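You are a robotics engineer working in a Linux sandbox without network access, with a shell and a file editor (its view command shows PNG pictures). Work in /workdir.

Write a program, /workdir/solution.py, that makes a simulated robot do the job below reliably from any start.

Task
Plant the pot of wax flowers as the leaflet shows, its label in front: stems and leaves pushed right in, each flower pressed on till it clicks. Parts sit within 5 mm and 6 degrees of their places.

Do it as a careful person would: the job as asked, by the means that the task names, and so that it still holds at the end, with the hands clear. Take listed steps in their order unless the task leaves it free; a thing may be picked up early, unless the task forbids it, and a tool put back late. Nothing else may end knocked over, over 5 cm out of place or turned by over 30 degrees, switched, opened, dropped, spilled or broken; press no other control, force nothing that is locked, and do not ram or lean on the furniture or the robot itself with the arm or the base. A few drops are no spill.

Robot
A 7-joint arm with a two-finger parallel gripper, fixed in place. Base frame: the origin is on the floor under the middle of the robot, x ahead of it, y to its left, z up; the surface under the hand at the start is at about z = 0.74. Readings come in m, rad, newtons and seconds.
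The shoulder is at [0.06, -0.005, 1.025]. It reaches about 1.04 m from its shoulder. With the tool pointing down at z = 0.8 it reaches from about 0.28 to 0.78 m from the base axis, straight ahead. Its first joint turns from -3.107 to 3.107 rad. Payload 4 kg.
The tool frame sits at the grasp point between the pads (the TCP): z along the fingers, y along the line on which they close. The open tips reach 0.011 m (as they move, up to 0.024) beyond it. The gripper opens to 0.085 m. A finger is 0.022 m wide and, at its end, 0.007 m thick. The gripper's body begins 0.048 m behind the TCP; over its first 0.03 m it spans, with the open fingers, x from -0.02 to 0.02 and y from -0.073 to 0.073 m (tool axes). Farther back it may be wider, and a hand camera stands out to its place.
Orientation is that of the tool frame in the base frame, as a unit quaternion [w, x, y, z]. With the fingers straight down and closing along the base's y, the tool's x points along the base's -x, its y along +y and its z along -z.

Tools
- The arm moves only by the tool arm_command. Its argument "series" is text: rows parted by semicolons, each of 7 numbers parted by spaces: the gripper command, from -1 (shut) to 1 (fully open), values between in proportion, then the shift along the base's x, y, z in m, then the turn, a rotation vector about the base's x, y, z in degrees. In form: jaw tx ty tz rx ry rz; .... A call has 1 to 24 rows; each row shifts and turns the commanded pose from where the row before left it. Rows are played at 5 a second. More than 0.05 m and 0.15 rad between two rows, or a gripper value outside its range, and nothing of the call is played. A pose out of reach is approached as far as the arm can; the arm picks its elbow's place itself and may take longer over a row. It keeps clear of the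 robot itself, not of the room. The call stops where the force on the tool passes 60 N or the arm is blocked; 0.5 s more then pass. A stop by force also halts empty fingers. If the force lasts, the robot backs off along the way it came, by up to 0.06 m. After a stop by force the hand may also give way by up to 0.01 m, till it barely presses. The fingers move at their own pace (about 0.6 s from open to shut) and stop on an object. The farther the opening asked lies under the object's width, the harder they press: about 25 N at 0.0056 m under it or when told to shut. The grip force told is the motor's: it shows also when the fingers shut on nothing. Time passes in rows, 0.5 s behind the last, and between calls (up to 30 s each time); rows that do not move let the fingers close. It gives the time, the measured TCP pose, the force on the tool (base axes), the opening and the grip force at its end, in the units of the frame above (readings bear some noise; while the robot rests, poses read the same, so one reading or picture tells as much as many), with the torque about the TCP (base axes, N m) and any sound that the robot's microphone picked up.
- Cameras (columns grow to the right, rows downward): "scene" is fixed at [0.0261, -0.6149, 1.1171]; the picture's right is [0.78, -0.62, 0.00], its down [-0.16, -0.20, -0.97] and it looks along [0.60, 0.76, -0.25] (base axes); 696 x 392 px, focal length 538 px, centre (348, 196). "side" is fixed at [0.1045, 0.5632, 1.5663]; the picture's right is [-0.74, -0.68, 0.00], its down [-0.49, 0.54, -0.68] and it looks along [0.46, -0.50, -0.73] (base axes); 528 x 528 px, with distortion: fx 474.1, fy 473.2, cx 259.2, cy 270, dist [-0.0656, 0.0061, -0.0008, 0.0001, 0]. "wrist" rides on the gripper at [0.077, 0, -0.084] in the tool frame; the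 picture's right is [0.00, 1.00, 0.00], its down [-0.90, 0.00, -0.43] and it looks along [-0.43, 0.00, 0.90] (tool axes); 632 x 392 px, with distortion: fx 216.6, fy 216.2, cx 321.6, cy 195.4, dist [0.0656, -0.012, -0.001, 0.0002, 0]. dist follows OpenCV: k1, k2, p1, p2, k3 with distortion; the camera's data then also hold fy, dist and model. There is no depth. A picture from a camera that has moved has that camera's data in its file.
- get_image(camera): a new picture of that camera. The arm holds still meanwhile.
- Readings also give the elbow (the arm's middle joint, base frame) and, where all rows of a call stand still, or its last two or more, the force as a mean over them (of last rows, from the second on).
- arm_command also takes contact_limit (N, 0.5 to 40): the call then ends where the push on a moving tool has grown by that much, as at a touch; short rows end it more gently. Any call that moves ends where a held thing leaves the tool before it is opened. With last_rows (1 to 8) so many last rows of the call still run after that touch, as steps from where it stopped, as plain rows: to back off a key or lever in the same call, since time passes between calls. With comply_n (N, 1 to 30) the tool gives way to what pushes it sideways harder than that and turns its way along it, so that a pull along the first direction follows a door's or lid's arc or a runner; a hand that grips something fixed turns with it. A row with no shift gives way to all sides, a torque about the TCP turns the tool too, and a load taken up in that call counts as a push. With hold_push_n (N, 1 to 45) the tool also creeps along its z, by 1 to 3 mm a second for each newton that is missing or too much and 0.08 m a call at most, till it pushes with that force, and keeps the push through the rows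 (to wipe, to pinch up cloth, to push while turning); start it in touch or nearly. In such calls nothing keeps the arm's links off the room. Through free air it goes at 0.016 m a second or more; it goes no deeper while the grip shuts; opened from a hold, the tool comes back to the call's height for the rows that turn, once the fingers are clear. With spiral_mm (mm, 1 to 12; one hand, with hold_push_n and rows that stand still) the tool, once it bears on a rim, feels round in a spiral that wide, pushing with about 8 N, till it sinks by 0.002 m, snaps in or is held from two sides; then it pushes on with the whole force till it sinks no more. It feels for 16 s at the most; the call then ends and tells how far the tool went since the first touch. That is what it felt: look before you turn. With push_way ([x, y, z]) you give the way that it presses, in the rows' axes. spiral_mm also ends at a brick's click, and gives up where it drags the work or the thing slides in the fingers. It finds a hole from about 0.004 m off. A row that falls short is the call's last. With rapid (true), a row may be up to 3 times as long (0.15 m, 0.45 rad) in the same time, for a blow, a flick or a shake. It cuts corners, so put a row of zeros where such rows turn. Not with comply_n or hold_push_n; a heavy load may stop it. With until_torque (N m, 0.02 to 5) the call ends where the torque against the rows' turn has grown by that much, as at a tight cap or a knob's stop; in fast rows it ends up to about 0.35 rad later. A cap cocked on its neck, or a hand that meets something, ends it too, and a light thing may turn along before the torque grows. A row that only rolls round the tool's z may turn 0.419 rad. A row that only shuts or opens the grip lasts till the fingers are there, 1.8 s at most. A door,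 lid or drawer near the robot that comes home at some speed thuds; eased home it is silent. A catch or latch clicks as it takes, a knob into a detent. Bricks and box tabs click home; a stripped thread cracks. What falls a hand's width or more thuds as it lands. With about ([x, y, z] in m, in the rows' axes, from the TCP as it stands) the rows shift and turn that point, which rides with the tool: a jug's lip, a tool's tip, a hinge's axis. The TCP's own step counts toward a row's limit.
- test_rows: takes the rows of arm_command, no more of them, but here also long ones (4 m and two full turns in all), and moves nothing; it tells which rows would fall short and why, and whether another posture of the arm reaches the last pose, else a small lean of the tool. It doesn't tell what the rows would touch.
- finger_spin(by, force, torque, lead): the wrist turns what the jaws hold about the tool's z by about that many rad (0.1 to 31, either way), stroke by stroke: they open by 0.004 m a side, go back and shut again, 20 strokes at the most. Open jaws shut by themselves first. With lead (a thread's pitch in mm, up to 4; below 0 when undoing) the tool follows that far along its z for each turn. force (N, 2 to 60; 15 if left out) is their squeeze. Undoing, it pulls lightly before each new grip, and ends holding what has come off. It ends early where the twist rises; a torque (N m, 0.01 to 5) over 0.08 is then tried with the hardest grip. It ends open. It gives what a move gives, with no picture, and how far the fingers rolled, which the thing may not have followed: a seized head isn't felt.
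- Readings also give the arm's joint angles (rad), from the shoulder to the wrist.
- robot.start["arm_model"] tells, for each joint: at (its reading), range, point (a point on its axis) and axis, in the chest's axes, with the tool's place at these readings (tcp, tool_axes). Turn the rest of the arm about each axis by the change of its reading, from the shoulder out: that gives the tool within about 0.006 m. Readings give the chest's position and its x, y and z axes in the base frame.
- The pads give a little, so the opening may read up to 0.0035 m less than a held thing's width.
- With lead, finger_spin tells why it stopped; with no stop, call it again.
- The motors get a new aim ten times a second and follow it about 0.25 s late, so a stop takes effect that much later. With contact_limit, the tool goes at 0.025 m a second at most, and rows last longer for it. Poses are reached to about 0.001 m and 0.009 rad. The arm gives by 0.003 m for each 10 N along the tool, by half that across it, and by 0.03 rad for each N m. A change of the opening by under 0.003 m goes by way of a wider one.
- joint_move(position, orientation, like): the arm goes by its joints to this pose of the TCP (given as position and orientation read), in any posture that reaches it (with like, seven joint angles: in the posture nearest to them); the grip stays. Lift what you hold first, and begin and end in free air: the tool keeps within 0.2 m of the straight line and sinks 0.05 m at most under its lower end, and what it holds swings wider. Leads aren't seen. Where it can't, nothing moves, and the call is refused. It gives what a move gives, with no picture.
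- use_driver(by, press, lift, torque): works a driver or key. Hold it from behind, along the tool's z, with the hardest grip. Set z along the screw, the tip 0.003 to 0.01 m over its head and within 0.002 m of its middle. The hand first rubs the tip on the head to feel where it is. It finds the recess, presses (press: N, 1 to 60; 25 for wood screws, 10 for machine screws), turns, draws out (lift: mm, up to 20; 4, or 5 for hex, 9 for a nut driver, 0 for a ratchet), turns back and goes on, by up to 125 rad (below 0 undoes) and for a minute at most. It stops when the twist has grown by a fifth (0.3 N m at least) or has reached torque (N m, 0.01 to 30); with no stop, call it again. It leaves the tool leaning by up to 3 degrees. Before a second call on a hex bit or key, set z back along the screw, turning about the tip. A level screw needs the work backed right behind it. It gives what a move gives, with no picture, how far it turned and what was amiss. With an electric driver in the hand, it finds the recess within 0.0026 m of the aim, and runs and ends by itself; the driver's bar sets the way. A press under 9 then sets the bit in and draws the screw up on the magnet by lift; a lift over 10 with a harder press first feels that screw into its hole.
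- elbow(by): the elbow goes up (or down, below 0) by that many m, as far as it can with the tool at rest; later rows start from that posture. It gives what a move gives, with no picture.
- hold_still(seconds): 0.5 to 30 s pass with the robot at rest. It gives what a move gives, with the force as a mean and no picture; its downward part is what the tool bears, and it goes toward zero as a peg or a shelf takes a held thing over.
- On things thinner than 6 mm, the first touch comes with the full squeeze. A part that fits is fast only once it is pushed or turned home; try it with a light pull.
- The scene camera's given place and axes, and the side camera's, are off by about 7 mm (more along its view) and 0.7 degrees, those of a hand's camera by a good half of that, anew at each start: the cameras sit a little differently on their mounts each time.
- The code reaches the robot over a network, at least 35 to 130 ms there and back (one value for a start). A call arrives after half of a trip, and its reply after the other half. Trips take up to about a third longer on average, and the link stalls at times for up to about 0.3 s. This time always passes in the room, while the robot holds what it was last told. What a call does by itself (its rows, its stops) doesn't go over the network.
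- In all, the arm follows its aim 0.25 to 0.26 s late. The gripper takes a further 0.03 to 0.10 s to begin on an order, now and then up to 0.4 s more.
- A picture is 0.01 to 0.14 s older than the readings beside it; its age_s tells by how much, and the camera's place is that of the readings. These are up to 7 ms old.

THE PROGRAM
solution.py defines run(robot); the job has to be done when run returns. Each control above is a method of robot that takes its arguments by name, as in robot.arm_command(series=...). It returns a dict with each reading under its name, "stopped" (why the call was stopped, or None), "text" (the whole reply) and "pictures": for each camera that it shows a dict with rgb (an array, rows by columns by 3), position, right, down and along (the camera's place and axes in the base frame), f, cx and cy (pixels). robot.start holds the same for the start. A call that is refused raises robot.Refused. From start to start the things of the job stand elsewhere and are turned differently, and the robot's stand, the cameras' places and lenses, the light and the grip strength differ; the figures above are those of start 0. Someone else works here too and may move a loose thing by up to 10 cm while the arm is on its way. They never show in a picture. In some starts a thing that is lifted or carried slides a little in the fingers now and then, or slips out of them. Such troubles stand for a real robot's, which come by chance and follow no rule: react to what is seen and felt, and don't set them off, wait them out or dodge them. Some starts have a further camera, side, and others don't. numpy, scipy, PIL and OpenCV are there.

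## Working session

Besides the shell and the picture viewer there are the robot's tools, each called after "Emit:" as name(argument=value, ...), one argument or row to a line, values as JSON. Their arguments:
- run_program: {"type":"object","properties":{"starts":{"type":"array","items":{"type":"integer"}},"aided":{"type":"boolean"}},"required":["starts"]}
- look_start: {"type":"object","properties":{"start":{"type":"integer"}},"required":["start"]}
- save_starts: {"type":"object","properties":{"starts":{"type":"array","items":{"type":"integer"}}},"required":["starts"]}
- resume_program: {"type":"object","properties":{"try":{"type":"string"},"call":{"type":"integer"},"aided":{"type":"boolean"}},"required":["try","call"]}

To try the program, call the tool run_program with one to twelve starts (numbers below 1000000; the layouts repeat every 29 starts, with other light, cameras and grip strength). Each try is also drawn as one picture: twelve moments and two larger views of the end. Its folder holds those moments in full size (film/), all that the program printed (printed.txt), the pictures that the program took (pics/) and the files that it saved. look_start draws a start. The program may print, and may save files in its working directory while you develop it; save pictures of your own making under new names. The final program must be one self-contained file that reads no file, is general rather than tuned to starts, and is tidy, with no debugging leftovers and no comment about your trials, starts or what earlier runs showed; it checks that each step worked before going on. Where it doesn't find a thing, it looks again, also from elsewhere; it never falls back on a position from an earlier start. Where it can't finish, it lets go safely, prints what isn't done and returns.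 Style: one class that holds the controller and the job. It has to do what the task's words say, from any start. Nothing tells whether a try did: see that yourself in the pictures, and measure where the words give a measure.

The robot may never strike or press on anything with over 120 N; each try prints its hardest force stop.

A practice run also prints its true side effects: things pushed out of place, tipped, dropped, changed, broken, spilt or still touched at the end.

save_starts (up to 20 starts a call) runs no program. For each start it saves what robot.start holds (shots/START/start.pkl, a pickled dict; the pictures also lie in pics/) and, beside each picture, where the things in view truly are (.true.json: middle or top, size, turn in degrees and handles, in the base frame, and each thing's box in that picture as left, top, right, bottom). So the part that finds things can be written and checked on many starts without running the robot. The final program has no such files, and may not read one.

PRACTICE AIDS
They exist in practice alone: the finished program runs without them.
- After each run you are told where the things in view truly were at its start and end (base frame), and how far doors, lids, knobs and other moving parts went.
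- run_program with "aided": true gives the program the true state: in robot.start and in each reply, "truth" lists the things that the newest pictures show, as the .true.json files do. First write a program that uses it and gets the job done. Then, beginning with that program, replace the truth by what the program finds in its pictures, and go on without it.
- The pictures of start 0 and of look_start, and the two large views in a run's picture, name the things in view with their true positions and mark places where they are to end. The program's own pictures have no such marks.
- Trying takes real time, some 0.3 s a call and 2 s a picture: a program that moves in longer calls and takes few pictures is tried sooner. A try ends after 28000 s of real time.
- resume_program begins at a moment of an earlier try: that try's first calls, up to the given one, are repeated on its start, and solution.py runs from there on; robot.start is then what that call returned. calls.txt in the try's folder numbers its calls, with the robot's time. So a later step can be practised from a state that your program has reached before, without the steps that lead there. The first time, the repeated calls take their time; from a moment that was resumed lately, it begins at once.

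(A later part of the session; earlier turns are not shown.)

```bash
cd /workdir; sed -n 1,380p src/d_see.py
```

```text
    # ------------------------------------------------------------------ pictures

    def look(self):
        """A new picture from the wrist camera, freed of distortion."""
        picture = self.robot.get_image(camera="wrist")["pictures"]["wrist"]
        lens = np.array([[picture["f"], 0, picture["cx"]],
                         [0, picture.get("fy", picture["f"]), picture["cy"]], [0, 0, 1]], float)
        size = picture["rgb"].shape[1::-1]
        source = cv2.initUndistortRectifyMap(lens, np.array(picture.get("dist", np.zeros(5)), float),
                                             None, lens, size, cv2.CV_32FC1)
        rgb = cv2.remap(picture["rgb"].astype(np.float32), *source, cv2.INTER_CUBIC, borderMode=cv2.BORDER_REPLICATE)
        axes = frame(np.array(picture["along"], float), np.array(picture["down"], float))
        view = SimpleNamespace(rgb=np.maximum(rgb, 0), lens=lens, eye=np.array(picture["position"], float), axes=axes,
                               free=cv2.remap(np.ones(size[::-1], np.uint8), *source, cv2.INTER_NEAREST),
                               load=np.empty((0, 4)), maps={})
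        if self.held is not None:
            view.load = self.spheres(self.held.kind, self.tcp + self.axes @ self.held.foot, self.axes @ self.held.axis)
        for low, high in list(zip(*self.hand_boxes(self.state["width"])))[:12]:
            self.blot(view, view.free, self.tcp + np.array(list(product(*zip(low, high)))) @ self.axes.T)
        return view

    def camera(self, view, mount=None):
        """Place and axes of the camera, corrected for how it sits on its mount."""
        mount = self.mount if mount is None else mount
        return view.eye + view.axes @ mount[:3], view.axes @ turn(mount[3:6])

    def project(self, view, points, mount=None):
        eye, axes = self.camera(view, mount)
        rays = (points - eye) @ (axes @ view.lens.T)
        return rays[..., :2] / np.maximum(rays[..., 2:], 0.002)

    def blot(self, view, mask, points, value=0):
        """Paints over the part of a mask in which a convex body appears."""
        cv2.fillConvexPoly(mask, cv2.convexHull(np.round(self.project(view, points)).astype(np.int32)), value)

    def flatten(self, view, picture, height):
        """A picture laid onto the plan's grid at this height over the table."""
        eye, axes = self.camera(view)
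        origin = np.r_[self.corner, self.table + height] - eye
        mapping = view.lens @ axes.T @ np.column_stack([[0, CELL, 0], [CELL, 0, 0], origin])
        return cv2.warpPerspective(picture, mapping, (CELLS, CELLS), flags=cv2.INTER_LINEAR | cv2.WARP_INVERSE_MAP)

    def shade(self, view, name):
        """How strongly each pixel shows a colour or a pattern."""
        if name not in view.maps:
            red, green, blue = cv2.split((view.rgb / self.white + 0.03).astype(np.float32))
            tint = np.log(red / green) + 1j * np.log(blue / green)
            light = np.log(red + green + blue)
            if name in TINTS:
                hue, strength = TINTS[name]
                off = np.abs(np.angle(tint * np.exp(-1j * hue)))
                shade = (ramp(off, 24 * DEG, 12 * DEG) * ramp(np.abs(tint) / strength, 0.3, 0.65)
                         * ramp(np.abs(tint) / strength, 2.2, 1.7))
            elif name in ("white head", "print"):
                grain = blur(np.minimum(np.abs(light - blur(light, 2)), 0.12) * ramp(np.abs(tint), 0.2, 0.13), 2)
                shade = ramp(grain, 0.012, 0.035) * ramp(blur(np.clip(tint.imag, -0.05, 0.1), 2), -0.01, 0.02)
            elif name == "sprig":
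                shade = cv2.morphologyEx(ramp(self.shade(view, "green"), 0.1, 0.35), cv2.MORPH_TOPHAT, np.ones((35, 35)))
            else:
                shade = {"green": (green - np.maximum(red, blue)) / (0.25 * green + 0.08),
                         "rim": (red - (green + blue) / 2) / 0.3, "light": light / 0.4,
                         "soil": ramp(light, 0.5, 0.2) * ramp(tint.real, 0.05, 0.15),
                         "coloured": ramp(np.abs(tint), 0.1, 0.2), "table": ramp(np.abs(tint), 0.075, 0.055)}[name]
            view.maps[name] = shade.astype(np.float32)
        return view.maps[name]

    def consensus(self, views, pictures, height, quorum=1.5):
        """The mean of the views' pictures on the grid at this height; less where few views see it."""
        total, count = sum(self.flatten(view, cv2.merge([picture * view.free, view.free.astype(np.float32)]), height)
                           for view, picture in zip(views, pictures)).transpose(2, 0, 1)
        return total / np.maximum(count, quorum)

    def plan_of(self, views, name, height, quorum=1.5):
        return self.consensus(views, [self.shade(view, name) for view in views], height, quorum)

    def on_grid(self, cells, height):
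        """The points that belong to these cells, at this height over the table."""
        cells = np.asarray(cells)
        return np.concatenate([self.corner + cells * CELL, np.full(cells.shape[:-1] + (1,), self.table + height)], -1)

    # ------------------------------------------------------------------ outlines

    @staticmethod
    def piece(shade, points, slack=0.0004, sign=1, facing=0):
        """A convex piece of a body that stands out in a shade; its edge is true to within slack.

        With facing, only the edge toward (+1) or away from (-1) the camera shows.
        """
        return SimpleNamespace(shade=shade, points=np.vstack(points), slack=slack, sign=sign, facing=facing)

    def part_body(self, kind, foot, axis, across=None, hidden=0.0):
        """A part as convex pieces, less the length that is hidden at its foot."""
        def turned(*profile):
            return [circle(UP * along, UP, radius, 20) for along, radius in profile]

        length = LENGTH[kind]
        if family(kind) == "head":
            pieces = [self.piece("green", turned((0.0, BASE), (BASE_HEIGHT, BASE))),
                      self.piece(kind, turned(*PETAL_SHAPE[kind]), slack=0.002)]
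        else:
            pieces = [self.piece("green", turned((hidden + 0.001, 0.0026), (length - 0.02, 0.0026)))]
        if kind == "leaf":
            blade = [circle(np.zeros(3), way, 1.0, 24) * BLADE_SIZE + UP * BLADE_AT for way in np.eye(3)]
            pieces.append(self.piece("green", blade, slack=0.0006))
        elif family(kind) == "stem":
            pieces += [self.piece("green", turned(*np.add(shape, (length, 0)))) for shape in (COLLAR_SHAPE, PEG_SHAPE)]
        if across is None:
            across = UP if abs(axis[2]) < 0.9 else ACROSS
        return SimpleNamespace(pieces=pieces, place=foot, axes=frame(axis, across), solid=True)

    def pot_body(self, place, yaw, rings=True):
        """The edges of the pot's rim and of its sockets' rings."""
        pieces = [self.piece("rim", [circle(np.zeros(3), UP, RIM_OUTER, 90)], facing=-1),
                  self.piece("rim", [circle(np.zeros(3), UP, RIM_INNER, 90)], sign=-1, facing=1)]
        for bearing, distance, tilt in SOCKETS.values() if rings else ():
            axis = level(bearing) * np.sin(tilt) + UP * np.cos(tilt)
            pieces.append(self.piece("rim", [circle(level(bearing) * distance, axis, RING, 20)]))
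        return SimpleNamespace(pieces=pieces, place=place, axes=turn(UP * yaw), solid=False)

    def outline(self, view, body):
        """For each piece, the visible stretch of the body's outline: points, pixels, outward normals."""
        eye = (self.camera(view)[0] - body.place) @ body.axes
        hulls = []
        for piece in body.pieces:
            pixels = self.project(view, body.place + piece.points @ body.axes.T)
            order = cv2.convexHull(pixels.astype(np.float32), returnPoints=False)[:, 0]
            sides = pixels[np.roll(order, -1)] - pixels[order]
            lengths = np.linalg.norm(sides, axis=1) + 1e-9
            hulls.append((piece, piece.points[order], pixels[order], sides[:, ::-1] * [1, -1] / lengths[:, None],
                          lengths, np.linalg.norm(piece.points.mean(0) - eye)))
        for piece, corners, _, normals, lengths, distance in hulls:
            steps = np.arange(0, lengths.sum(), max(1.5, lengths.sum() / 160))
            side, share = np.divmod(np.interp(steps, np.r_[0, np.cumsum(lengths)], np.arange(len(lengths) + 1)), 1)
            side = side.astype(int)
            points = corners[side] + share[:, None] * (np.roll(corners, -1, 0) - corners)[side]
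            pixels = self.project(view, body.place + points @ body.axes.T)
            shown = (sample(view.free, pixels) > 0.99) & (piece.facing * (points * (eye - points))[:, :2].sum(1) > -5e-4)
            for other, _, vertices, outward, _, other_distance in hulls if body.solid else ():
                if other is not piece and (other.shade == piece.shade or other_distance < distance):
                    shown &= (pixels @ outward.T - (vertices * outward).sum(1)).max(1) > 1
            if shown.any():
                yield piece, points[shown], pixels[shown], normals[side[shown]], view.lens[0, 0] / distance

    def contrast(self, views, body, least=0.0):
        """Sums along a body's outline by how much the step in its shades (1 at most) exceeds least."""
        total = 0.0
        for view in views:
            for piece, _, pixels, normals, scale in self.outline(view, body):
                shade, span = self.shade(view, piece.shade), normals * (1 + piece.slack * scale)
                step = piece.sign * (sample(shade, pixels - span) - sample(shade, pixels + span))
                total += (np.tanh(2 * step) - least).sum()
        return total

    def edges(self, view, body, reach):
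        """Seeks each outline point's edge within reach pixels: points, normals, edge pixels, precision."""
        for piece, points, pixels, normals, scale in self.outline(view, body):
            slack = 0.4 + piece.slack * scale
            offsets = np.arange(-reach - 2 * slack, reach + 2 * slack, 0.25)
            line, span = pixels[:, None] + offsets[:, None] * normals[:, None], normals[:, None] * (0.4 + slack / 2)
            shade = self.shade(view, piece.shade)
            steps = piece.sign * (sample(shade, line - span) - sample(shade, line + span))
            best = (steps * (1 - 0.4 * (offsets / offsets[0]) ** 2)).argmax(1).clip(1, len(offsets) - 2)
            before, peak, after = (steps[np.arange(len(best)), best + k] for k in (-1, 0, 1))
            shift = offsets[best] + 0.125 * np.clip((after - before) / np.maximum(2 * peak - before - after, 1e-3), -4, 4)
            yield (points, normals, pixels + shift[:, None] * normals, np.full(len(best), slack),
                   ramp(peak, 0.05, 0.15) * (best > 1) * (best < len(offsets) - 2))

    def align(self, views, body, moves, reaches=REACHES):
        """Moves a body till its outline lies on the views' edges; gives the share of it that does.

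        Each row of moves is a likely error: a shift, a turn and, optionally, a change of the mount.
        """
        moves = np.array([np.r_[move, np.zeros(12 - len(move))] for move in moves])
        start, values = (body.place, body.axes, self.mount), np.zeros(len(moves))

        def posed(amounts):
            change = amounts @ moves
            return start[0] + change[:3], turn(change[3:6]) @ start[1], start[2] + change[6:]

        def misses(amounts):
            place, axes, mount = posed(amounts)
            return np.concatenate([((self.project(view, place + points @ axes.T, mount) - pixels) * normals).sum(1) / slack
                                   for view, (points, normals, pixels, slack, _) in found])

        for reach in reaches:
            found = [(view, list(self.edges(view, body, reach))) for view in views]
            found = [(view, [np.concatenate(column) for column in zip(*rows)]) for view, rows in found if rows]
            if not found:
                return 0.0
            sure = np.concatenate([columns[4] for _, columns in found])
            miss = misses(values)
            slopes = np.column_stack([misses(values + 0.01 * step) - miss for step in np.eye(len(values))]) / 0.01
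            change = np.zeros(len(values))
            for width in np.geomspace(2 * reach, 0.8, 8):
                weighted = slopes.T * 0.25 * sure / (1 + ((miss + slopes @ change) / width) ** 2) ** 2
                change = -np.linalg.solve(weighted @ slopes + np.eye(len(values)), weighted @ miss + values)
            values = values + change
            body.place, body.axes, self.mount = posed(values)
        return (sure * (np.abs(misses(values)) < 1.5)).sum() / (len(sure) + 5)

    def support(self, views, body):
        """The share of a body's outline that lies on the views' edges."""
        return self.align(views, body, [np.zeros(3)], (1.5,))

    def without(self, view, things):
        """A view in which these spheres are masked."""
        free = view.free.copy()
        eye, axes = self.camera(view)
        depths = (things[:, :3] - eye) @ axes[:, 2]
        for pixel, radius, depth in zip(self.project(view, things[:, :3]), things[:, 3], depths):
            if depth > 0.01:
                cv2.circle(free, np.round(pixel).astype(int).tolist(), int(2.5 + radius * view.lens[0, 0] / depth), 0, -1)
        return SimpleNamespace(**{**vars(view), "free": free})

    # ------------------------------------------------------------------- the pot

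    def spot_pot(self, views):
        """Where a dark disc with a clay rim shows best on the grid, or None."""
        soil, clay = (self.plan_of(views, name, POT_HEIGHT, quorum=1) for name in ("soil", "clay"))
        score = ((ring_mean(soil, 0, 0.05) - ring_mean(soil, 0.066, 0.08))
                 * (ring_mean(clay, 0.052, 0.06) - ring_mean(clay, 0.066, 0.08) / 2))
        self.debug("pot score", score.max(), np.where(np.hypot(*(np.mgrid[:CELLS, :CELLS] - np.reshape(summit(score), (2, 1, 1)))) > 25, score, 0).max())
        return self.on_grid(summit(score), POT_HEIGHT) if score.max() > 0.1 else None

    def fit_pot(self, views):
        """Measures the pot, and with it the camera's mount; tells whether every view bears that out."""
        mount, moves = self.mount, [*SHIFTS[:2] * 0.01, SHIFTS[2] * 0.001, *MOUNT_ERRORS * self.mount_doubt]
        rim = self.pot_body(self.pot, 0.0, rings=False)
        self.align(self.masked(views), rim, moves, (14, 8, 4, 2, 1))
        self.pot = rim.place
        bare = [self.without(view, view.load) for view in views]
        self.pot_yaw += max(np.arange(-90, 90, 2) * DEG,
                            key=lambda angle: self.contrast(bare, self.pot_body(self.pot, self.pot_yaw + angle)))
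        body, views = self.pot_body(self.pot, self.pot_yaw), self.masked(views)
        self.align(views, body, [*moves, TURNS[2] * 0.03], (2.5, 1.5, 1, 1))
        self.pot, self.pot_yaw = body.place, np.arctan2(body.axes[1, 0], body.axes[0, 0])
        supports = [self.support([view], body) for view in views]
        self.debug("pot fit", self.pot, self.pot_yaw / DEG, np.round(supports, 2), self.mount)
        if min(supports) < 0.35:
            self.mount = mount
        return min(supports) >= 0.35

    def label_score(self, views, place, yaw):
        """Above 0 if the label is on the side that this yaw takes for the front, below if opposite."""
        score = 0.0
        for view, side in product(views, (1, -1)):
            outward = np.array([side * level(yaw + bearing * DEG) for bearing in range(-105, -74, 6)] * 3)
            wall = place + outward * 0.049 - np.outer(np.repeat([0.038, 0.045, 0.052], 6), UP)
            rays, pixels = self.camera(view)[0] - wall, self.project(view, wall)
            shown = ((rays * outward).sum(1) > 0.65 * rays[:, 2]) & (sample(view.free, pixels) > 0.99)
            score += side * (shown * (0.5 - sample(self.shade(view, "coloured"), pixels))).mean()
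        return score

    # ------------------------------------------------------- finding things on the table

    def orient(self, views, bearing):
        """Centres the grid on a bearing and takes the table's colour there as neutral."""
        middle = np.r_[self.shoulder[:2], self.table] + 0.5 * level(bearing)
        self.corner = middle[:2] - CELL * CELLS / 2
        points = np.vstack([circle(middle, UP, radius, 150) for radius in (0.05, 0.1, 0.15, 0.2)])
        colours = np.vstack([np.column_stack([sample(layer, self.project(view, points))
                                              for layer in (*cv2.split(view.rgb), view.free)]) for view in views])
        colours = colours[colours[:, 3] > 0.99, :3] + 1
        self.white = np.median(colours[:, 1]) * np.median(colours / colours[:, 1:2], axis=0)
        for view in views:
            view.maps.clear()

    def rectangle(self, plan, depth, width, bearings, behind):
        """The rectangle that stands out best in a plan: its score, its bearing, the middle of its near side."""
        rows, columns, found = int(depth / CELL), int(width / CELL), []
        for bearing in bearings:
            mapping = cv2.getRotationMatrix2D((CELLS / 2, CELLS / 2), -bearing / DEG, 1)
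            turned = cv2.warpAffine(plan, mapping, plan.shape)
            inside, whole = (cv2.boxFilter(turned, -1, (columns + 2 * rim, rows + rim + rim * behind),
                                           anchor=(columns // 2 + rim, rim), normalize=False) for rim in (0, 10))
            rim_area = (columns + 20) * (rows + 10 + 10 * behind) - rows * columns
            score = inside / (rows * columns) - (whole - inside) / rim_area
            row, column = summit(score)
            cell = (cv2.invertAffineTransform(mapping) @ [column, row - 0.5, 1])[::-1]
            found.append((score.max(), bearing, self.on_grid(cell, 0)))
        return max(found, key=lambda candidate: candidate[0])

    def map_furniture(self, views):
        """Finds the leaflet, the holder and the boxes, and where the table is bare."""
        def sheet(corner, sides, counts):
            shares = np.mgrid[0:1:counts[0] * 1j, 0:1:counts[1] * 1j].reshape(2, -1).T
            return corner + shares @ np.array(sides)

        width, depth, height = LEAFLET
        score, bearing, front = self.rectangle(ramp(self.plan_of(views, "print", 0.008), 0.1, 0.5), 0.042, width,
                                               self.outward(self.pot) + np.arange(-40, 41, 2) * DEG, behind=False)
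        self.debug("leaflet", score, bearing, front)
        side = level(bearing + np.pi / 2) * width
        leaflet = sheet(front + 0.014 * level(bearing) - side / 2, [side, depth * level(bearing) + height * UP], (36, 28))

        width, depth, height = HOLDER
        score = min(score, (found := self.rectangle(self.plan_of(views, "wood", height), depth, width,
                                                    np.arange(0, 180, 3) * DEG, behind=True))[0])
        self.debug("holder", *found)
        if score < 0.35:
            raise Setback("the leaflet and the stem holder were not both seen")
        side, back = level(found[1] + np.pi / 2) * (width - 0.01), level(found[1]) * (depth - 0.01)
        holder = sheet(found[2] + 0.005 * level(found[1]) - side / 2 + (height - 0.006) * UP, [side, back], (18, 10))

        table = self.plan_of(views, "table", 0, quorum=0.5)
        cells = self.on_grid(np.moveaxis(np.mgrid[:CELLS, :CELLS], 0, -1), 0)
        behind, aside = (cells - front) @ level(bearing), np.abs((cells - front) @ level(bearing + np.pi / 2))
        boxes = (table < 0.45) & (aside > LEAFLET[0] / 2 + 0.02) & (np.abs(behind - 0.11) < 0.14)
        boxes = binary_fill_holes(cv2.morphologyEx(boxes.astype(np.uint8), cv2.MORPH_CLOSE, disc(0.01)))
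        boxes = cv2.morphologyEx(boxes.astype(np.uint8), cv2.MORPH_OPEN, disc(0.028))
        walls = cells[boxes > cv2.erode(boxes, disc(CELL))][::4]
        backdrop = np.vstack([leaflet, cells[::5, ::5][boxes[::5, ::5] > 0] + UP * (BOX_HEIGHT - 0.006)]
                             + [walls + UP * height for height in np.arange(BOX_HEIGHT - 0.006, 0, -0.015)])
        self.backdrop, self.holder = (np.c_[points, np.full(len(points), 0.006)]
                                      for points in (backdrop, np.vstack([holder, holder - 0.016 * UP])))
        reach = np.linalg.norm(cells[..., :2] - self.shoulder[:2], axis=2)
        taken = cv2.dilate(boxes | self.footprint(leaflet), disc(0.009))
        _, patches, sizes, _ = cv2.connectedComponentsWithStats(cv2.erode((table > 0.7).astype(np.uint8), disc(0.02)))
        top = self.footprint(cells[patches == 1 + sizes[1:, cv2.CC_STAT_AREA].argmax()])
        self.field = (top > taken) & (behind < 0.1) & (np.abs(reach - 0.56) < 0.36)
        bare = cv2.erode(((table > 0.6) & self.field & (behind < 0)).astype(np.uint8), disc(0.045))
        self.bare = cells[::5, ::5][bare[::5, ::5] > 0]

    def footprint(self, points):
        """The cells of the grid that lie under a convex body."""
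        corners = ((points[:, :2] - self.corner) / CELL)[:, ::-1].astype(np.int32)
        return cv2.fillConvexPoly(np.zeros((CELLS, CELLS), np.uint8), cv2.convexHull(corners), 1)

    def over_holder(self, point):
        return np.linalg.norm(self.holder[:, :2] - point[:2], axis=1).min() < 0.01

    def sunk(self, part):
        """How much of a loose part's length is inside the holder or the pot."""
        in_pot = np.linalg.norm(part.foot[:2] - self.pot[:2]) < 0.04
        if part.axis[2] < 0.85 or not (in_pot or self.over_holder(part.foot)):
            return 0.0
        return max(0.0, (self.table + (POT_HEIGHT if in_pot else HOLDER[2]) - part.foot[2]) / part.axis[2])

    def body_of(self, part):
        return self.part_body(part.kind, part.foot, part.axis, hidden=self.sunk(part))

    def pot_hull(self):
        return np.vstack([circle(self.pot - UP * depth, UP, radius, 24)
                          for depth, radius in ((0, 0.062), (0.016, 0.062), (POT_HEIGHT, 0.046))])

    def masked(self, views, *shown, pot=False):
        """The views with the known parts masked, but for the given loose parts or steps; with pot, that too."""
        things = self.parts(*shown)
        views = [self.without(view, np.vstack([things, view.load])) for view in views]
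        for view in views if pot else ():
            self.blot(view, view.free, self.pot_hull())
        return views

    def clear_of(self, views, part):
        """The views with all masked that could hide a loose part or be taken for it."""
        top = max(part.foot[2], part.foot[2] + part.axis[2] * LENGTH[part.kind])
        return self.masked(views, part, pot=top < self.pot[2] - 0.02)

    def refine(self, part, views, doubt=0.003, reaches=REACHES):
        """Fits a loose part to views; a steady one keeps to its rest. Gives the share of its outline seen."""
        body = self.body_of(part)
        middle = part.axis * LENGTH[part.kind] / 2
        turns = [body.axes[:, 0], body.axes[:, 1]]
        if not part.steady:
            shifts, amount = SHIFTS, 0.15 if family(part.kind) == "head" else 0.08
        elif family(part.kind) == "head":
            shifts, turns, amount = SHIFTS[:2], [], 0.0
        else:
            shifts, turns, amount = (SHIFTS[:2], turns, 0.015) if part.axis[2] > 0.9 else (SHIFTS[:2], [UP], 0.04)
        support = self.align(views, body, [*shifts * doubt, *(amount * pivot(middle, way) for way in turns)], reaches)
        part.foot, part.axis = body.place, body.axes[:, 2]
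        return support

    def come_to_rest(self, part):
        """Marks a part as steady if it stands or lies squarely, and puts it exactly so."""
        length, head = LENGTH[part.kind], family(part.kind) == "head"
        middle = part.foot + part.axis * length / 2
        floor = self.table + self.over_holder(part.foot) * (HOLDER[2] if head else HOLDER_FLOOR)
        if part.axis[2] > (0.9 if head else 0.98) and abs(middle[2] - length / 2 - floor) < 0.008:
```

```bash
cd /workdir; sed -n 380,727p src/d_see.py
```

```text
        if part.axis[2] > (0.9 if head else 0.98) and abs(middle[2] - length / 2 - floor) < 0.008:
            part.axis, part.steady = UP if head else part.axis, True
            part.foot = np.r_[(middle - part.axis * length / 2)[:2], floor]
        elif not head and abs(part.axis[2]) * length < 0.012 and middle[2] < self.table + 0.011:
            part.axis = unit(unit(part.axis * [1, 1, 0]) + UP * (part.kind != "leaf") * (COLLAR - ROD) / length)
            part.foot, part.steady = np.r_[middle[:2], self.table + 0.005] - part.axis * length / 2, True

    def turn_head(self, part, views):
        """Finds which way a head points, by trying it all round about the middle of its petals."""
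        height = PETAL_SHAPE[part.kind][1][0]
        middle, tries = part.foot + part.axis * height, []
        axes = [UP, -UP] + [way for tilt in np.arange(25, 160, 22) * DEG
                            for way in circle(UP * np.cos(tilt), UP, np.sin(tilt), int(15 * np.sin(tilt)) + 2)]
        axes.sort(key=lambda axis: -self.contrast(views, self.part_body(part.kind, middle - axis * height, axis), 0.25))
        for axis in [UP] + axes[:5]:
            turned = loose_part(part.kind, middle - axis * height, axis)
            self.refine(turned, views)
            tries.append((self.contrast(views, self.body_of(turned), 0.25), turned))
        self.debug("turn", [(round(float(g)), int(np.arccos(t.axis[2]) / DEG)) for g, t in tries])
        best = max(tries, key=lambda one: one[0])[1]
        part.foot, part.axis = best.foot, best.axis

    def find_head(self, views, kind):
        """The head of this kind, taken to stand upright, if the views show it."""
        low, high = self.masked(views, pot=True), self.masked(views)
        for walled, view in zip(low, high):
            soil = np.zeros_like(view.free)
            self.blot(view, soil, circle(self.pot, UP, RIM_INNER - 0.004, 24), 1)
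            view.free &= walled.free | soil
        shades = [np.maximum(self.shade(view, kind), (kind not in TINTS) * self.shade(view, "sprig")) for view in views]
        raised, peaks = self.footprint(self.holder) | self.footprint(self.pot_hull()), []
        for height in np.arange(0.018, 0.22, 0.012):
            seen, where = (low, self.field) if height < 0.02 else (high, raised)
            plan = self.consensus(seen, shades, height, 2)
            score = (ring_mean(plan, 0, 0.018) - ring_mean(plan, 0.028, 0.04)) * where
            peaks.append((score.max() - 0.5 * height, self.on_grid(summit(score), height)))
        score, middle = max(peaks, key=lambda peak: peak[0])
        part = loose_part(kind, middle - UP * 0.018, UP, steady=middle[2] < self.table + 0.02)
        support = self.refine(part, self.clear_of(views, part))
        part.steady = False
        self.debug(kind, score, support)
        return part if score > 0.2 else None

    def find_standing(self, views, kind):
        """A further stem of this kind that stands in the holder, found by its collar; or None."""
        collars = self.plan_of(views, "sprig", HOLDER_FLOOR + GRIP_AT[kind], 2) * self.footprint(self.holder)
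        collars = cv2.filter2D(collars, -1, disc(0.005) / disc(0.005).sum())
        for other in self.loose:
            collars[self.footprint(circle(other.foot, UP, 0.02, 12)) > 0] = 0
        part = loose_part(kind, self.on_grid(summit(collars), HOLDER_FLOOR), UP, steady=True)
        views = self.clear_of(views, part)
        support = self.refine(part, views)
        gains = {other: self.contrast(views, self.body_of(loose_part(other, part.foot, part.axis)), 0.3)
                 for other in LENGTH if family(other) == "stem"}
        self.debug("standing", kind, collars.max(), support, gains)
        return part if collars.max() > 0.6 and support > 0.5 and max(gains, key=gains.get) == kind else None

    @staticmethod
    def longest_line(points):
        """The two ends of the longest unbroken straight run among points, or None."""
        best, ends, random = 9, None, np.random.default_rng(0)
        for first in points[random.integers(len(points), size=300)] if len(points) else ():
            rays = points - first
            reach = np.linalg.norm(rays, axis=1)
            rays, reach = rays[reach < 0.16], reach[reach < 0.16]
            if not (reach > 0.035).any():
                continue
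            way = unit(random.choice(rays[reach > 0.035]))
            along = rays @ way
            along = np.sort(along[reach ** 2 - along ** 2 < 0.0035 ** 2])
            run = max(np.split(along, np.flatnonzero(np.diff(along) > 0.014) + 1), key=np.ptp)
            score = len(np.unique(run // 0.004)) + 0.01 * len(run)
            if score > best:
                best, ends = score, first + np.outer(run[[0, -1]], way)
        return ends

    def name_rod(self, views, ends, kinds, known=None):
        """The stem or leaf of these kinds that fits the views best along a line, or None."""
        tries = []
        for kind, (low, top), from_top in product(sorted(set(kinds)), (ends, ends[::-1]), (True, False)):
            axis = unit(top - low)
            part = loose_part(kind, top - axis * LENGTH[kind] if from_top else low, axis)
            clear = self.clear_of(views, known or part)
            self.refine(part, clear, 0.006)
            if min(part.foot[2], (part.foot + part.axis * LENGTH[kind])[2]) > self.table - 0.01:
                self.come_to_rest(part)
                support = self.refine(part, clear)
                tries.append((self.contrast(clear, self.body_of(part), 0.4), support, part))
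        gain, support, part = max(tries, key=lambda one: one[0], default=(0, 0, None))
        self.debug("rod", ends, [(t[2].kind, round(float(t[0])), round(t[1], 2)) for t in tries])
        return part if gain > 20 and support > 0.5 else None

    def find_rods(self, views, kinds):
        """Adds those of these stems and leaves to the loose parts that the views show, the low ones first."""
        for heights in (np.array([0.005]), np.arange(0.005, 0.21, 0.004)):
            if not kinds:
                return
            low, high = self.masked(views, pot=True), self.masked(views)
            points = np.vstack([self.on_grid(np.argwhere(
                self.field * self.plan_of(low if height < 0.05 else high, "sprig", height, 2) > 0.6), height)
                for height in heights])
            for _ in range(8):
                ends = self.longest_line(points) if kinds else None
                if ends is None:
                    break
                part, spent = self.name_rod(views, ends, kinds), np.c_[np.linspace(*ends, 50), np.zeros(50)]
                if part is not None:
                    self.loose.append(part)
                    kinds.remove(part.kind)
                    spent = np.vstack([spent, self.spheres(part.kind, part.foot, part.axis)])
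                points = points[(cdist(points, spent[:, :3]) - spent[:, 3]).min(1) > 0.006]

    def find_parts(self, views):
        """Lists the loose parts anew; tells whether all were found that are still needed."""
        views = [self.without(view, self.backdrop) for view in views]
        needed = [step[0] for step in STEPS if step not in self.planted]
        self.loose, rods = [], [kind for kind in needed if family(kind) != "head"]
        for kind in needed:
            part = self.find_standing(views, kind) if family(kind) == "stem" else None
            if part is not None:
                self.loose.append(part)
                rods.remove(kind)
        self.find_rods(views, rods)
        for kind in sorted(needed, key=lambda kind: kind not in TINTS):
            part = self.find_head(views, kind) if family(kind) == "head" else None
            if part is not None:
                self.loose.append(part)
        return len(self.loose) == len(needed)

    # ------------------------------------------------------------ looking around

    def views_of(self, target, distance, ways, count=None):
        """Views of a target from the first free ones of these ways: heading from outward and pitch, in degrees."""
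        views = []
        for heading, pitch in ways:
            if len(views) != count and self.viewpoint(target, distance, self.outward(target) + heading * DEG, pitch * DEG):
                views.append(self.look())
        return views

    def overlook(self, bearing, reach, pitch, distance=0.42):
        """A view from high up of the table at this bearing and distance from the robot."""
        return self.views_of(np.r_[self.shoulder[:2], self.table] + reach * level(bearing), distance, [(180, pitch)])

    def seek_pot(self):
        """Looks from side to side for the pot; gives its rough place."""
        first, views = self.outward(self.tcp if self.pot is None else self.pot), []
        for swing in (0, 30, -30, 60, -60, 90, -90):
            views += self.overlook(first + swing * DEG, 0.57, 106, 0.48)
            if views:
                self.orient(views, first + swing * DEG)
                place = self.spot_pot(views)
                if place is not None:
                    return place
        raise Setback("the pot was not seen")

    def place_pot(self, place):
        """Takes the pot to be about here. If it was moved, then this is now where it belongs."""
        if self.pot is None or np.linalg.norm(place - self.pot) > 0.02:
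            self.home = place
        self.pot = place

    def measure_pot(self, others=()):
        """Measures the pot from all round, and which way its label faces; gives the views."""
        height = 0.08 if len(self.planted) > 4 else 0.0
        views = self.views_of(self.pot, 0.18 + height, ((250, 55), (180, 60), (110, 55), (40, 60)))
        self.pot_lost = len(views) < 2 or not self.fit_pot(views)
        if self.pot_lost:
            raise Setback("the pot could not be measured")
        self.mount_doubt = 0.2
        if not self.planted:
            views += self.views_of(self.pot, 0.28, ((30, 33), (330, 33)), count=1)
            score = self.label_score([*views, *others], self.pot, self.pot_yaw)
            self.debug("label", score)
            self.pot_yaw += np.pi * (score < -0.03)
        return views

    def survey(self):
        """Finds everything on the table anew, each time from slightly other places."""
        self.grip(0.006)
        middle = self.outward(self.seek_pot() if self.pot_lost else self.pot)
        side, views = np.sign(self.outward(self.tcp) - middle + 1e-9), []
        self.surveys += 1
        aside = (0.0, 0.0, 1.0, -1.0)[self.surveys % 4]
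        for reach, pitch, bearings in SURVEY:
            for bearing in bearings:
                views += self.overlook(middle + (side * bearing + 5 * aside) * DEG, reach + 0.03 * aside, pitch)
        self.orient(views, middle)
        place = self.spot_pot(views)
        if place is None:
            self.pot_lost = True
            raise Setback("the pot was not seen")
        rim = self.pot_body(place, 0.0, rings=False)
        self.align(self.masked(views), rim, [*SHIFTS[:2] * 0.005, *MOUNT_ERRORS * self.mount_doubt])
        self.place_pot(rim.place)
        self.map_furniture(views)
        complete = self.find_parts(views)
        views += self.measure_pot(views)
        if not complete:
            self.find_parts(views + self.views_of(self.pot - UP * 0.05, 0.3, ((320, 40), (260, 40), (180, 50), (100, 40))))
        self.stale = False

    def lose(self, part, reason):
        """Forgets a loose part that is not as it was taken to be."""
        self.loose, self.stale = [other for other in self.loose if other is not part], True
        raise Setback(f"the {part.kind} {reason}")

    def inspect(self, part):
        """Measures from close by how a loose part lies."""
        head = family(part.kind) == "head"
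        middle, things = part.foot + part.axis * LENGTH[part.kind] / 2, self.obstacles(part)
        distance, ways = 0.16 if head else 0.2, []
        things = things[np.linalg.norm(things[:, :3] - middle, axis=1) > 0.03]
        for pitch, heading in product((33, 55) if head else (55, 70), (300, 230, 130, 60, 180)):
            eye = self.camera_pose(middle, distance, self.outward(middle) + heading * DEG, pitch * DEG)
            if self.sight(eye[0] + eye[1] @ CAMERA_AT, middle, things) > 0.012:
                ways.append((heading, pitch))
        self.grip(0.006)
        views = self.views_of(middle, distance, ways + [(250, 80), (110, 80), (180, 80)], count=3)
        clear = self.clear_of(views, part)
        if head:
            self.refine(part, clear, 0.006, WIDE_REACHES)
            self.turn_head(part, clear)
        else:
            self.refine(part, clear, 0.006, WIDE_REACHES)
            found = self.name_rod(views, part.foot + np.outer([0, LENGTH[part.kind]], part.axis), [part.kind], part)
            part.foot, part.axis = (found or part).foot, (found or part).axis
        self.come_to_rest(part)
        support = self.refine(part, clear)
        self.debug("inspected", part, support, len(views))
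        if len(views) < 2 or support < 0.35:
            self.lose(part, "was not seen from close by")
        part.views = views

    def track(self, part, strict=True):
        """Corrects a loose part's pose from a new view; if strict, it must still be there."""
        views, seen = self.clear_of([self.look()], part), loose_part(part.kind, part.foot, part.axis, part.steady)
        support = self.refine(seen, views, reaches=WIDE_REACHES)
        moved = np.linalg.norm(seen.foot - part.foot + (seen.axis - part.axis) * GRIP_AT[part.kind])
        self.debug("tracked", seen, support, moved, strict)
        if strict and (support < 0.3 or moved > (0.006 if part.views else 0.012)):
            self.lose(part, "is not where it was")
        if part.views and (family(part.kind) == "head" or not part.steady):
            self.refine(part, self.clear_of(part.views, part) + views)
        elif support > 0.4:
            part.foot, part.axis = seen.foot, seen.axis

    def track_pot(self, view):
        """Corrects the pot's pose from a view."""
        body = self.pot_body(self.pot, self.pot_yaw)
        support = self.align(self.masked([view]), body, [*SHIFTS[:2] * 0.0015, TURNS[2] * 0.008], WIDE_REACHES)
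        self.debug("pot tracked", body, support)
        if support < 0.3:
            self.pot_lost = True
            raise Setback("the pot is not where it was")
        self.pot, self.pot_yaw = body.place, np.arctan2(body.axes[1, 0], body.axes[0, 0])

    def held_body(self, slide=0.0, swing=0.0, hidden=0.0):
        """The held part's body, had it slid toward its foot and swung about the grip by that much."""
        hold = self.held
        axis = turn(ACROSS * swing) @ hold.axis
        foot = hold.foot + hold.axis * hold.at - axis * (hold.at + slide)
        return self.part_body(hold.kind, self.tcp + self.axes @ foot, self.axes @ axis,
                              self.axes @ np.cross(axis, ACROSS), hidden)

    def petal_drift(self, view):
        """By how many pixels the held head's petals have moved in the picture since it was taken."""
        pictures = []
        for one in (self.held.view, view):
            light = self.shade(one, "light")
            detail = blur(light, 1) - blur(light, 3)
            pictures.append(np.clip(128 + 50 * detail / np.sqrt(blur(detail ** 2, 6) + 1e-4), 0, 255).astype(np.uint8))
        hold = self.held
        middle = self.tcp + self.axes @ (hold.foot + hold.axis * LENGTH[hold.kind] * 0.75)
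        column, row = self.project(view, middle).astype(int)
        match = cv2.matchTemplate(pictures[1][row - 38:row + 39, column - 24:column + 25],
                                  pictures[0][row - 18:row + 19, column - 22:column + 23], cv2.TM_CCOEFF_NORMED).max(1)
        best = np.clip(match.argmax(), 1, len(match) - 2)
        before, peak, after = match[best - 1:best + 2]
        self.debug("drift", best - 20 + (after - before) / (4 * peak - 2 * before - 2 * after), peak)
        return abs(best - 20 + (after - before) / (4 * peak - 2 * before - 2 * after))

    def track_hold(self, view):
        """Follows a stem that slides or swings in the fingers. A head or a leaf that does has to be taken anew."""
        hold = self.held
        if family(hold.kind) == "head":
            if self.petal_drift(view) > 2.5:
                raise Setback(f"the {hold.kind} has slid in the fingers")
            return
        views = [self.without(view, self.parts())]
        slide, swing = max(product(np.arange(-6, 7, 2) * 0.001, np.arange(-16, 17) * DEG), key=lambda guess: (
            self.contrast(views, self.held_body(*guess), 0.3) - 400 * abs(guess[0]) - 25 * abs(guess[1])))
        body = self.held_body(slide, swing)
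        grip = body.axes[:, 2] * hold.at
        support = self.align(views, body, [
            self.axes[:, 0] * 0.001, self.axes[:, 1] * 0.0005, body.axes[:, 2] * 0.0015,
            0.03 * pivot(grip, self.axes[:, 1]), 0.006 * pivot(grip, body.axes[:, 1])], (2.5, 1.5, 1))
        foot, axis = (body.place - self.tcp) @ self.axes, body.axes[:, 2] @ self.axes
        self.debug("hold", support, slide, swing / DEG, (foot - hold.foot) * 1000)
        if support > 0.4:
            change = np.linalg.norm(foot - hold.foot)
            hold.foot, hold.axis = foot, axis
            if hold.kind == "leaf" and change > 0.004:
                raise Setback("the leaf has slid in the fingers")

    def is_inside(self, name):
        """Whether the held stem or leaf, now pushed in, still runs straight to its socket."""
        hidden = (self.socket(name)[0] - self.tcp - self.axes @ self.held.foot) @ self.socket(name)[1]
        body = self.held_body(hidden=hidden + 0.003)
        support = self.align([self.look()], body, [self.axes[:, 1] * 0.001])
        self.debug("inside", support)
        return support > 0.2

    def fit_planted(self, views, step, across=None, proud=0.0, doubt=0.001):
        """Fits a planted part that may stand proud of its seat. Gives its body and the share of its outline seen."""
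        kind, name = step
        foot, axis = self.seat(kind, name)
        body = self.part_body(kind, foot + axis * proud, axis, across, hidden=SOCKET_DEPTH - proud + 0.002)
        arm = self.socket(name)[0] - axis * SOCKET_DEPTH / 2 - body.place
        moves = [*(0.025 * pivot(arm, way) for way in body.axes.T[:2]), *SHIFTS[:2] * 0.0005,
                 axis * doubt, np.r_[0, 0, 0, axis * 0.1 * (kind == "leaf")]]
        return body, self.align(self.masked(views, step, stem_step(name)), body, moves, WIDE_REACHES)

    def stem_top(self, view, name):
        """The tip of the peg on a planted stem."""
        step = stem_step(name)
        body, support = self.fit_planted([view], step)
        self.debug("stem top", step, body, support)
        if support < 0.3:
            raise Setback(f"the {step[0]} is not to be seen in its socket")
        return body.place + body.axes[:, 2] * LENGTH[step[0]]

    def measure_blade(self, name):
        """The normal of a planted leaf's blade, and how far the leaf stands proud of its seat."""
        step = ("leaf", name)
        foot, axis = self.seat(*step)
        inward = (np.arctan2(-axis[1], -axis[0]) - self.outward(foot)) / DEG
        views = self.views_of(foot + axis * BLADE_AT, 0.16, [(inward + swing, pitch) for swing, pitch in (
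            (0, 65), (50, 35), (-50, 35), (25, 60), (-25, 60))], count=3)
        clear = self.masked(views, step)
        across, proud = max(product(circle(np.zeros(3), axis, 1.0, 24)[:12], np.arange(0, 0.02, 0.004)), key=lambda guess: (
            self.contrast(clear, self.part_body("leaf", foot + axis * guess[1], axis, guess[0], SOCKET_DEPTH), 0.25)))
        body, support = self.fit_planted(views, step, across, proud, doubt=0.003)
        self.debug("blade", step, body, support, len(views))
        if support < 0.25:
            self.planted.remove(step)
            self.stale = True
            raise Setback("the leaf is not in its socket")
        return unit(np.cross(axis, np.cross(body.axes[:, 1], axis))), (body.place - foot) @ axis
```

```bash
cd /workdir; ls; ls dev; cat dev/aid4.py; cat dev/data.py
```

```text
dev
mont.py
pics
runs
shots
solution.py
src
start0
tr.py
aid1.py
aid2.py
aid3.py
aid4.py
am0.py
ba0.py
base.py
cl0.py
close.py
col0.py
data.py
e1.py
e10.py
e11.py
e12.py
e13.py
e2.py
e3.py
e4.py
e5.py
e6.py
e7.py
e8.py
e9.py
kin.py
off.py
shape.py
show.py
t1.py
t2.py
t3.py
t4.py
t5.py
t6.py
t_ik.py
tp.py
import pickle,builtins,time,traceback,inspect
_log=open('log.txt','w')
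def log(*a): builtins.print(*a,file=_log,flush=True)
print=log
np.set_printoptions(precision=4,suppress=True,linewidth=200)
NAMES={'red rose head':'red head','pink peony head':'pink head','orange succulent head':'orange head','blue blossom head':'blue head','white daisy head':'white head','leaf pick':'leaf'}
class Aided(Florist):
    meta=[]
    def snap(s,tag):
        o=s.robot.get_image(camera='wrist'); p=dict(o['pictures']['wrist']); p.pop('rgb')
        p.update(tag=tag,tcp=s.tcp,R=s.axes,width=s.state['width'],truth=o.get('truth'),t=o.get('time_s'),held=s.held and vars(s.held).copy(),pot=s.pot,yaw=s.pot_yaw,planted=list(s.planted))
        s.meta.append(p); pickle.dump(s.meta,open('meta.pkl','wb'))
        if 'heard' in o['text']: log('   pic',[l for l in o['text'].split('\n') if 'heard' in l])
        for t in o['truth']:
            if 'clay' in t['name']:
                c=np.r_[t['centre'][:2],0.8125]
                if s.pot is not None and np.linalg.norm(c-s.pot)>0.004: log('  !! POT MOVED',tag,c-s.pot,t['yaw']-s.pot_yaw/DEG)
                s.pot=c; s.pot_yaw=t['yaw']*DEG
        return o['truth']
    def part(s,t):
        k=NAMES.get(t['name'],t['name'])
        if k not in LENGTH: return None
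        a=turn(level(t['yaw']*DEG)*t['tilt']*DEG)@UP if t['tilt']>5 else UP
        if k!='leaf' and t['tilt']>20 or k=='leaf' and (abs(t['tilt']-90)>3 or t['centre'][2]>0.748): log('  ODD POSE',t); raise RuntimeError('odd pose')
        c=np.array(t['centre'])
        return SimpleNamespace(kind=k,foot=c-a*LENGTH[k]/2,axis=a,steady=True)
    def take(s,r):
        super().take(r); st=s.state['stopped']
        if st and 'as was asked' not in st: log('  !! stop',s.state['time_s'],st[:90])
        if 'heard' in s.state['text']: log('  ',s.state['time_s'],[l for l in s.state['text'].split('\n') if 'heard' in l],s.state['ft_force'])
    def swing(s,g):
        super().swing(g)
        if np.abs(s.joints-g).max()>0.2: log('  !! posture off',g,s.joints)
    def things(s,T,k): return [t for t in T if NAMES.get(t['name'],t['name'])==k]
    def remember_hold(s): s.inhand('gripped')
    def track_hold(s): s.inhand('hold')
    def is_inside(s,name): s.inhand('inside'); return True
    def inhand(s,tag):
        h=s.held; T=s.snap(tag+' '+h.kind); c=s.tcp+s.axes@(h.foot+h.axis*LENGTH[h.kind]/2); L=s.things(T,h.kind)
        if not L: log('  !! not in view',tag); return
        t=min(L,key=lambda t:np.linalg.norm(t['centre']-c)); d=s.axes.T@(t['centre']-c)*1000; dt=t['tilt']-np.degrees(np.arccos(min(1,(s.axes@h.axis)[2])))
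        log('  ','!! SLID' if np.linalg.norm(d)>3 or abs(dt)>3 else '',tag,s.state['time_s'],d.round(1),'dtilt %.1f'%dt,'w',s.state['width'],t if np.linalg.norm(d)>15 else '')
    def track_pot(s):
        if inspect.stack()[1].function=='move_pot': s.snap('potturn')
    def stem_top(s,name):
        st=stem_step(name)[0]; m,a=s.socket(name); P=m-a*0.015; c=min((np.array(t['centre']) for t in s.things(s.meta[-1]['truth'],st)),key=lambda c:np.linalg.norm(np.cross(c-P,a)))
        n=P+unit(c-P)*(LENGTH[st]-0.015); log('  top off',((n-P-a*(LENGTH[st]-0.015))*1000).round(1)); return n
    def track(s,part):
        T=s.snap('track '+part.kind); L=[t for t in s.things(T,part.kind) if np.linalg.norm(t['centre'][:2]-s.pot[:2])>0.06]
        if not L: log('  !! unseen'); s.loose=[o for o in s.loose if o is not part]; raise Setback('unseen')
        n=s.part(min(L,key=lambda t:np.linalg.norm(t['centre']-part.foot-part.axis*LENGTH[part.kind]/2))); d=np.linalg.norm(n.foot-part.foot); da=np.linalg.norm(n.axis-part.axis)
        if d>0.003: log('  !! MOVED',part.kind,s.state['time_s'],n.foot-part.foot,n.axis,part.axis)
        part.foot,part.axis=n.foot,n.axis
        if d>0.008 or da>0.15: raise Setback('moved')
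    def sweep(s,tag='survey'):
        pot=[t for t in s.robot.start['truth'] if 'clay' in t['name']][0]['centre']; mid=s.outward(pot)
        T={}; sg=1 if s.joints[0]<mid else -1
        s.grip(0.006)
        for a,r,h,p in [(a,0.6,0,87) for a in (-42,-14,14,42)]+[(a,0.55,180,104) for a in (39,13,-13,-39)]+[(a,0.66,180,86) for a in (-42,-14,14,42)]:
            a=mid+sg*a*DEG; ok=s.viewpoint(np.r_[s.shoulder[:2],s.table]+level(a)*r,0.42,a+h*DEG,p*DEG)
            if not ok: log('no view',a,r)
            for t in s.snap(tag): T[(t['name'],tuple(t['centre']))]=t
        return list(T.values())
    def search(s,kind):
        T=[t for t in s.things(s.sweep(),kind) if not any(np.linalg.norm(t['centre']-s.seat(*st)[0]-s.seat(*st)[1]*LENGTH[kind]/2)<0.008 for st in s.planted if st[0]==kind)]; log('  search',T)
        for t in T:
            c=np.array(t['centre'])
            for h in (180,250,110,40):
                if s.viewpoint(c,0.2,s.outward(c)+h*DEG,(90 if h==180 else 55)*DEG): s.snap('dropped '+kind)
        s.loose+=[s.part(t) for t in T]
        if not T: raise RuntimeError('lost')
    def survey(s):
        F=[np.empty((0,4))]; C=[]
        for t in s.sweep():
            p=s.part(t)
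            if p: s.loose.append(p); C.append(t['centre'][:2])
            elif 'clay' not in t['name']:
                X,Y=np.meshgrid(np.linspace(-1,1,int(t['size'][0]/.012))*(t['size'][0]/2-.005),np.linspace(-1,1,int(t['size'][1]/.012))*(t['size'][1]/2-.005))
                P=np.c_[X.ravel(),Y.ravel(),0*X.ravel()]; H=np.full(len(P),t['size'][2]-.005)
                if 'leaflet' in t['name']: H=(P[:,1]/t['size'][1]+.5)*t['size'][2]
                P=P@turn(UP*t['yaw']*DEG).T+np.r_[t['centre'][:2],0.74]
                for z in (0,.025,.05,.075):
                    k=(H>z)&((z==0)|((abs(X.ravel())>X.max()-.001)|(abs(Y.ravel())>Y.max()-.001))&('leaflet' not in t['name'])); F.append(np.c_[P[k]+np.outer(H[k]-z,UP),np.full(k.sum(),.006)])
        s.furniture=np.vstack(F); log(len(s.loose),'parts',len(s.furniture))
        from scipy.spatial import Delaunay
        G=np.mgrid[-1:1:0.015,-1:1:0.015].reshape(2,-1).T; H=G[Delaunay(C).find_simplex(G)>=0]; G=G[(cKDTree(H).query(G)[0]<0.09)&(np.hypot(*G.T)>0.42)&(G[:,1]>np.min(C,0)[1])]; s.bare=np.c_[G,np.full(len(G),0.74)]
        for h,p in ((250,55),(180,60),(110,55),(40,60)):
            if s.viewpoint(s.pot,0.18,s.outward(s.pot)+h*DEG,p*DEG): s.snap('cal')
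    def measure_pot(s): s.snap('cal'); log('pot',s.pot,'err',wrap(np.arctan2(s.pot[1],s.pot[0])-np.pi/2-s.pot_yaw)/DEG)
    def state_of(s,k,name,tag):
        foot,a=s.seat(k,name); c=foot+a*LENGTH[k]/2; L=s.things(s.snap(tag+' '+k),k)
        if not L: log('  ',tag,'unseen'); return
        t=min(L,key=lambda t:np.linalg.norm(t['centre']-c)); log('  ',tag,(frame(a,level(s.pot_yaw+SOCKETS[name][0]+np.pi/2)).T@(t['centre']-c)*1000).round(1),'tilt',t['tilt'],'yaw %.0f'%(wrap(2*(t['yaw']*DEG-s.pot_yaw))/2/DEG),s.state['time_s'],'w',s.state['width']); return t
    def verify(s,k,name): s.state_of(k,name,'placed')
    def blade_normal(s,name):
        t=s.state_of('leaf',name,'blade'); a=s.socket(name)[1]; return unit(np.cross(a,np.cross(level(t['yaw']*DEG+np.pi/2),a)))
    def debug(s,tag,*a):
        log('  ',tag,*a)
        if tag in('pinched','pushed'): s.state_of('leaf',a[0],tag)
    def pick(s,part,w):
        log(part.kind,'t',s.state['time_s'],'lean %.0f'%(np.arctan2(-w.hold.axis[0],-w.hold.axis[2])/DEG),'at %.3f skew %.0f room %.1f cost %.1f'%(w.hold.at,w.skew/DEG,w.room*1000,w.cost),w.joints.round(2)); super().pick(part,w); s.inhand('lifted')
    def set_down(s,r): log('  set down',r.foot,r.axis); super().set_down(r)
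    def hover(s,name):
        w=super().hover(name); log('  fit',name,'room %.1f cost %.1f'%(w.room*1000,w.cost),w.joints.round(2),'spin %.0f'%(wrap(np.arctan2(w.across[1],w.across[0])-s.pot_yaw)/DEG)); return w
    def press(s,p,R,a,F,**k):
        e0=s.tcp-p+(s.axes-R)@s.held.foot; r=super().press(p,R,a,F,**k); e=s.tcp-p+(s.axes-R)@s.held.foot; f=frame(a,R[:,1]); log('  press',F,(e0@f*1000).round(1),(e@f*1000).round(1),s.state['ft_force'],bool(s.state['stopped'])); return r
    def square(s,name,n): s.state_of('leaf',name,'released'); super().square(name,n)

def run(robot):
  s=Aided(robot); rng=np.random.default_rng(int(abs(robot.start['position'][0])*1e4))
  try:
    s.survey(); log('surveyed',s.state['time_s'])
    if DROP:
        s.face_label(s.pot); s.carry_out(*STEPS[0]); s.carry_out(*STEPS[3])
        heads=[k for k in LENGTH if 'head' in k]; kinds=['medium stem',rng.choice(['short stem','medium stem']),'leaf']+list(rng.choice(heads,3,replace=False)); gone=[]
        for k in kinds:
          try:
            L=[p for p in s.loose if p.kind==k]; p=L[rng.integers(len(L))]; f0=p.foot.copy(); w=s.plan(p,'back left' if k!='leaf' else 'left') or s.plan_detour(p,'left')[0]
            s.pick(p,w); u=rng.uniform(0.1,1.0); g=s.tcp+(s.pot-s.tcp)*[u,u,0]; g[2]=max(s.tcp[2],0.74+0.2*u+LENGTH[k]*0.7+0.03); s.slide(np.r_[s.tcp[:2],g[2]]); s.slide(g); s.held=None; s.grip(0.07); s.rise(0.04); gone.append(k)
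          except Exception as e: log('skip',k,repr(e)); s.held=None; s.grip(0.07); s.rise(0.08)
        T=s.sweep('resurvey')
        for t in T:
            k=NAMES.get(t['name'],t['name']); c=np.array(t['centre'])
            if k in gone and not any(np.linalg.norm(c-p.foot-p.axis*LENGTH[k]/2)<0.004 for p in s.loose) and not any(np.linalg.norm(c-s.seat(*st)[0]-s.seat(*st)[1]*LENGTH[k]/2)<0.008 for st in s.planted):
                log('DROPPED',t)
                for h,p in ((250,55),(180,80),(110,55),(30,55)):
                    try:
                        if s.viewpoint(c,0.24,s.outward(c)+h*DEG,p*DEG): s.snap('dropped %s %.3f %.3f'%(k,c[0],c[1]))
                    except Setback as e: log(e)
    log('done',s.state['time_s'])
  except Exception: log(traceback.format_exc())
DROP=False
import pickle,glob,cv2,re,numpy as np
def load(run):
    r=f'/workdir/runs/{run}'
    M=pickle.load(open(r+'/meta.pkl','rb')); F=sorted(glob.glob(r+'/pics/*wrist.png'),key=lambda f:int(f.split('/')[-1].split('_')[0]))[1:]
    for m,f in zip(M,F): m['file']=f; m['run']=run
    return M
def rgb(m): return cv2.imread(m['file'])[:,:,::-1].copy()
def sel(M,pat): return [m for m in M if re.search(pat,m['tag'])]
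def tile(ims,cols,out='/workdir/pics/a.png'):
    h=max(i.shape[0] for i in ims); w=max(i.shape[1] for i in ims)
    ims=[cv2.copyMakeBorder(np.ascontiguousarray(i if i.ndim==3 else np.dstack([i]*3)).astype(np.uint8),0,h-i.shape[0]+2,0,w-i.shape[1]+2,0) for i in ims]
    while len(ims)%cols: ims.append(ims[0]*0)
    cv2.imwrite(out,np.vstack([np.hstack(ims[r:r+cols]) for r in range(0,len(ims),cols)])[:,:,::-1])
def crop(im,x,y,w,h,sc):
    return cv2.resize(cv2.getRectSubPix(im.astype(np.float32),(w,h),(float(x),float(y))),None,fx=sc,fy=sc,interpolation=cv2.INTER_CUBIC)
def distinct(S):
    out=[]
    for m in S:
        if not out or np.linalg.norm(np.array(m['position'])-out[-1]['position'])>0.003: out.append(m)
    return out
```

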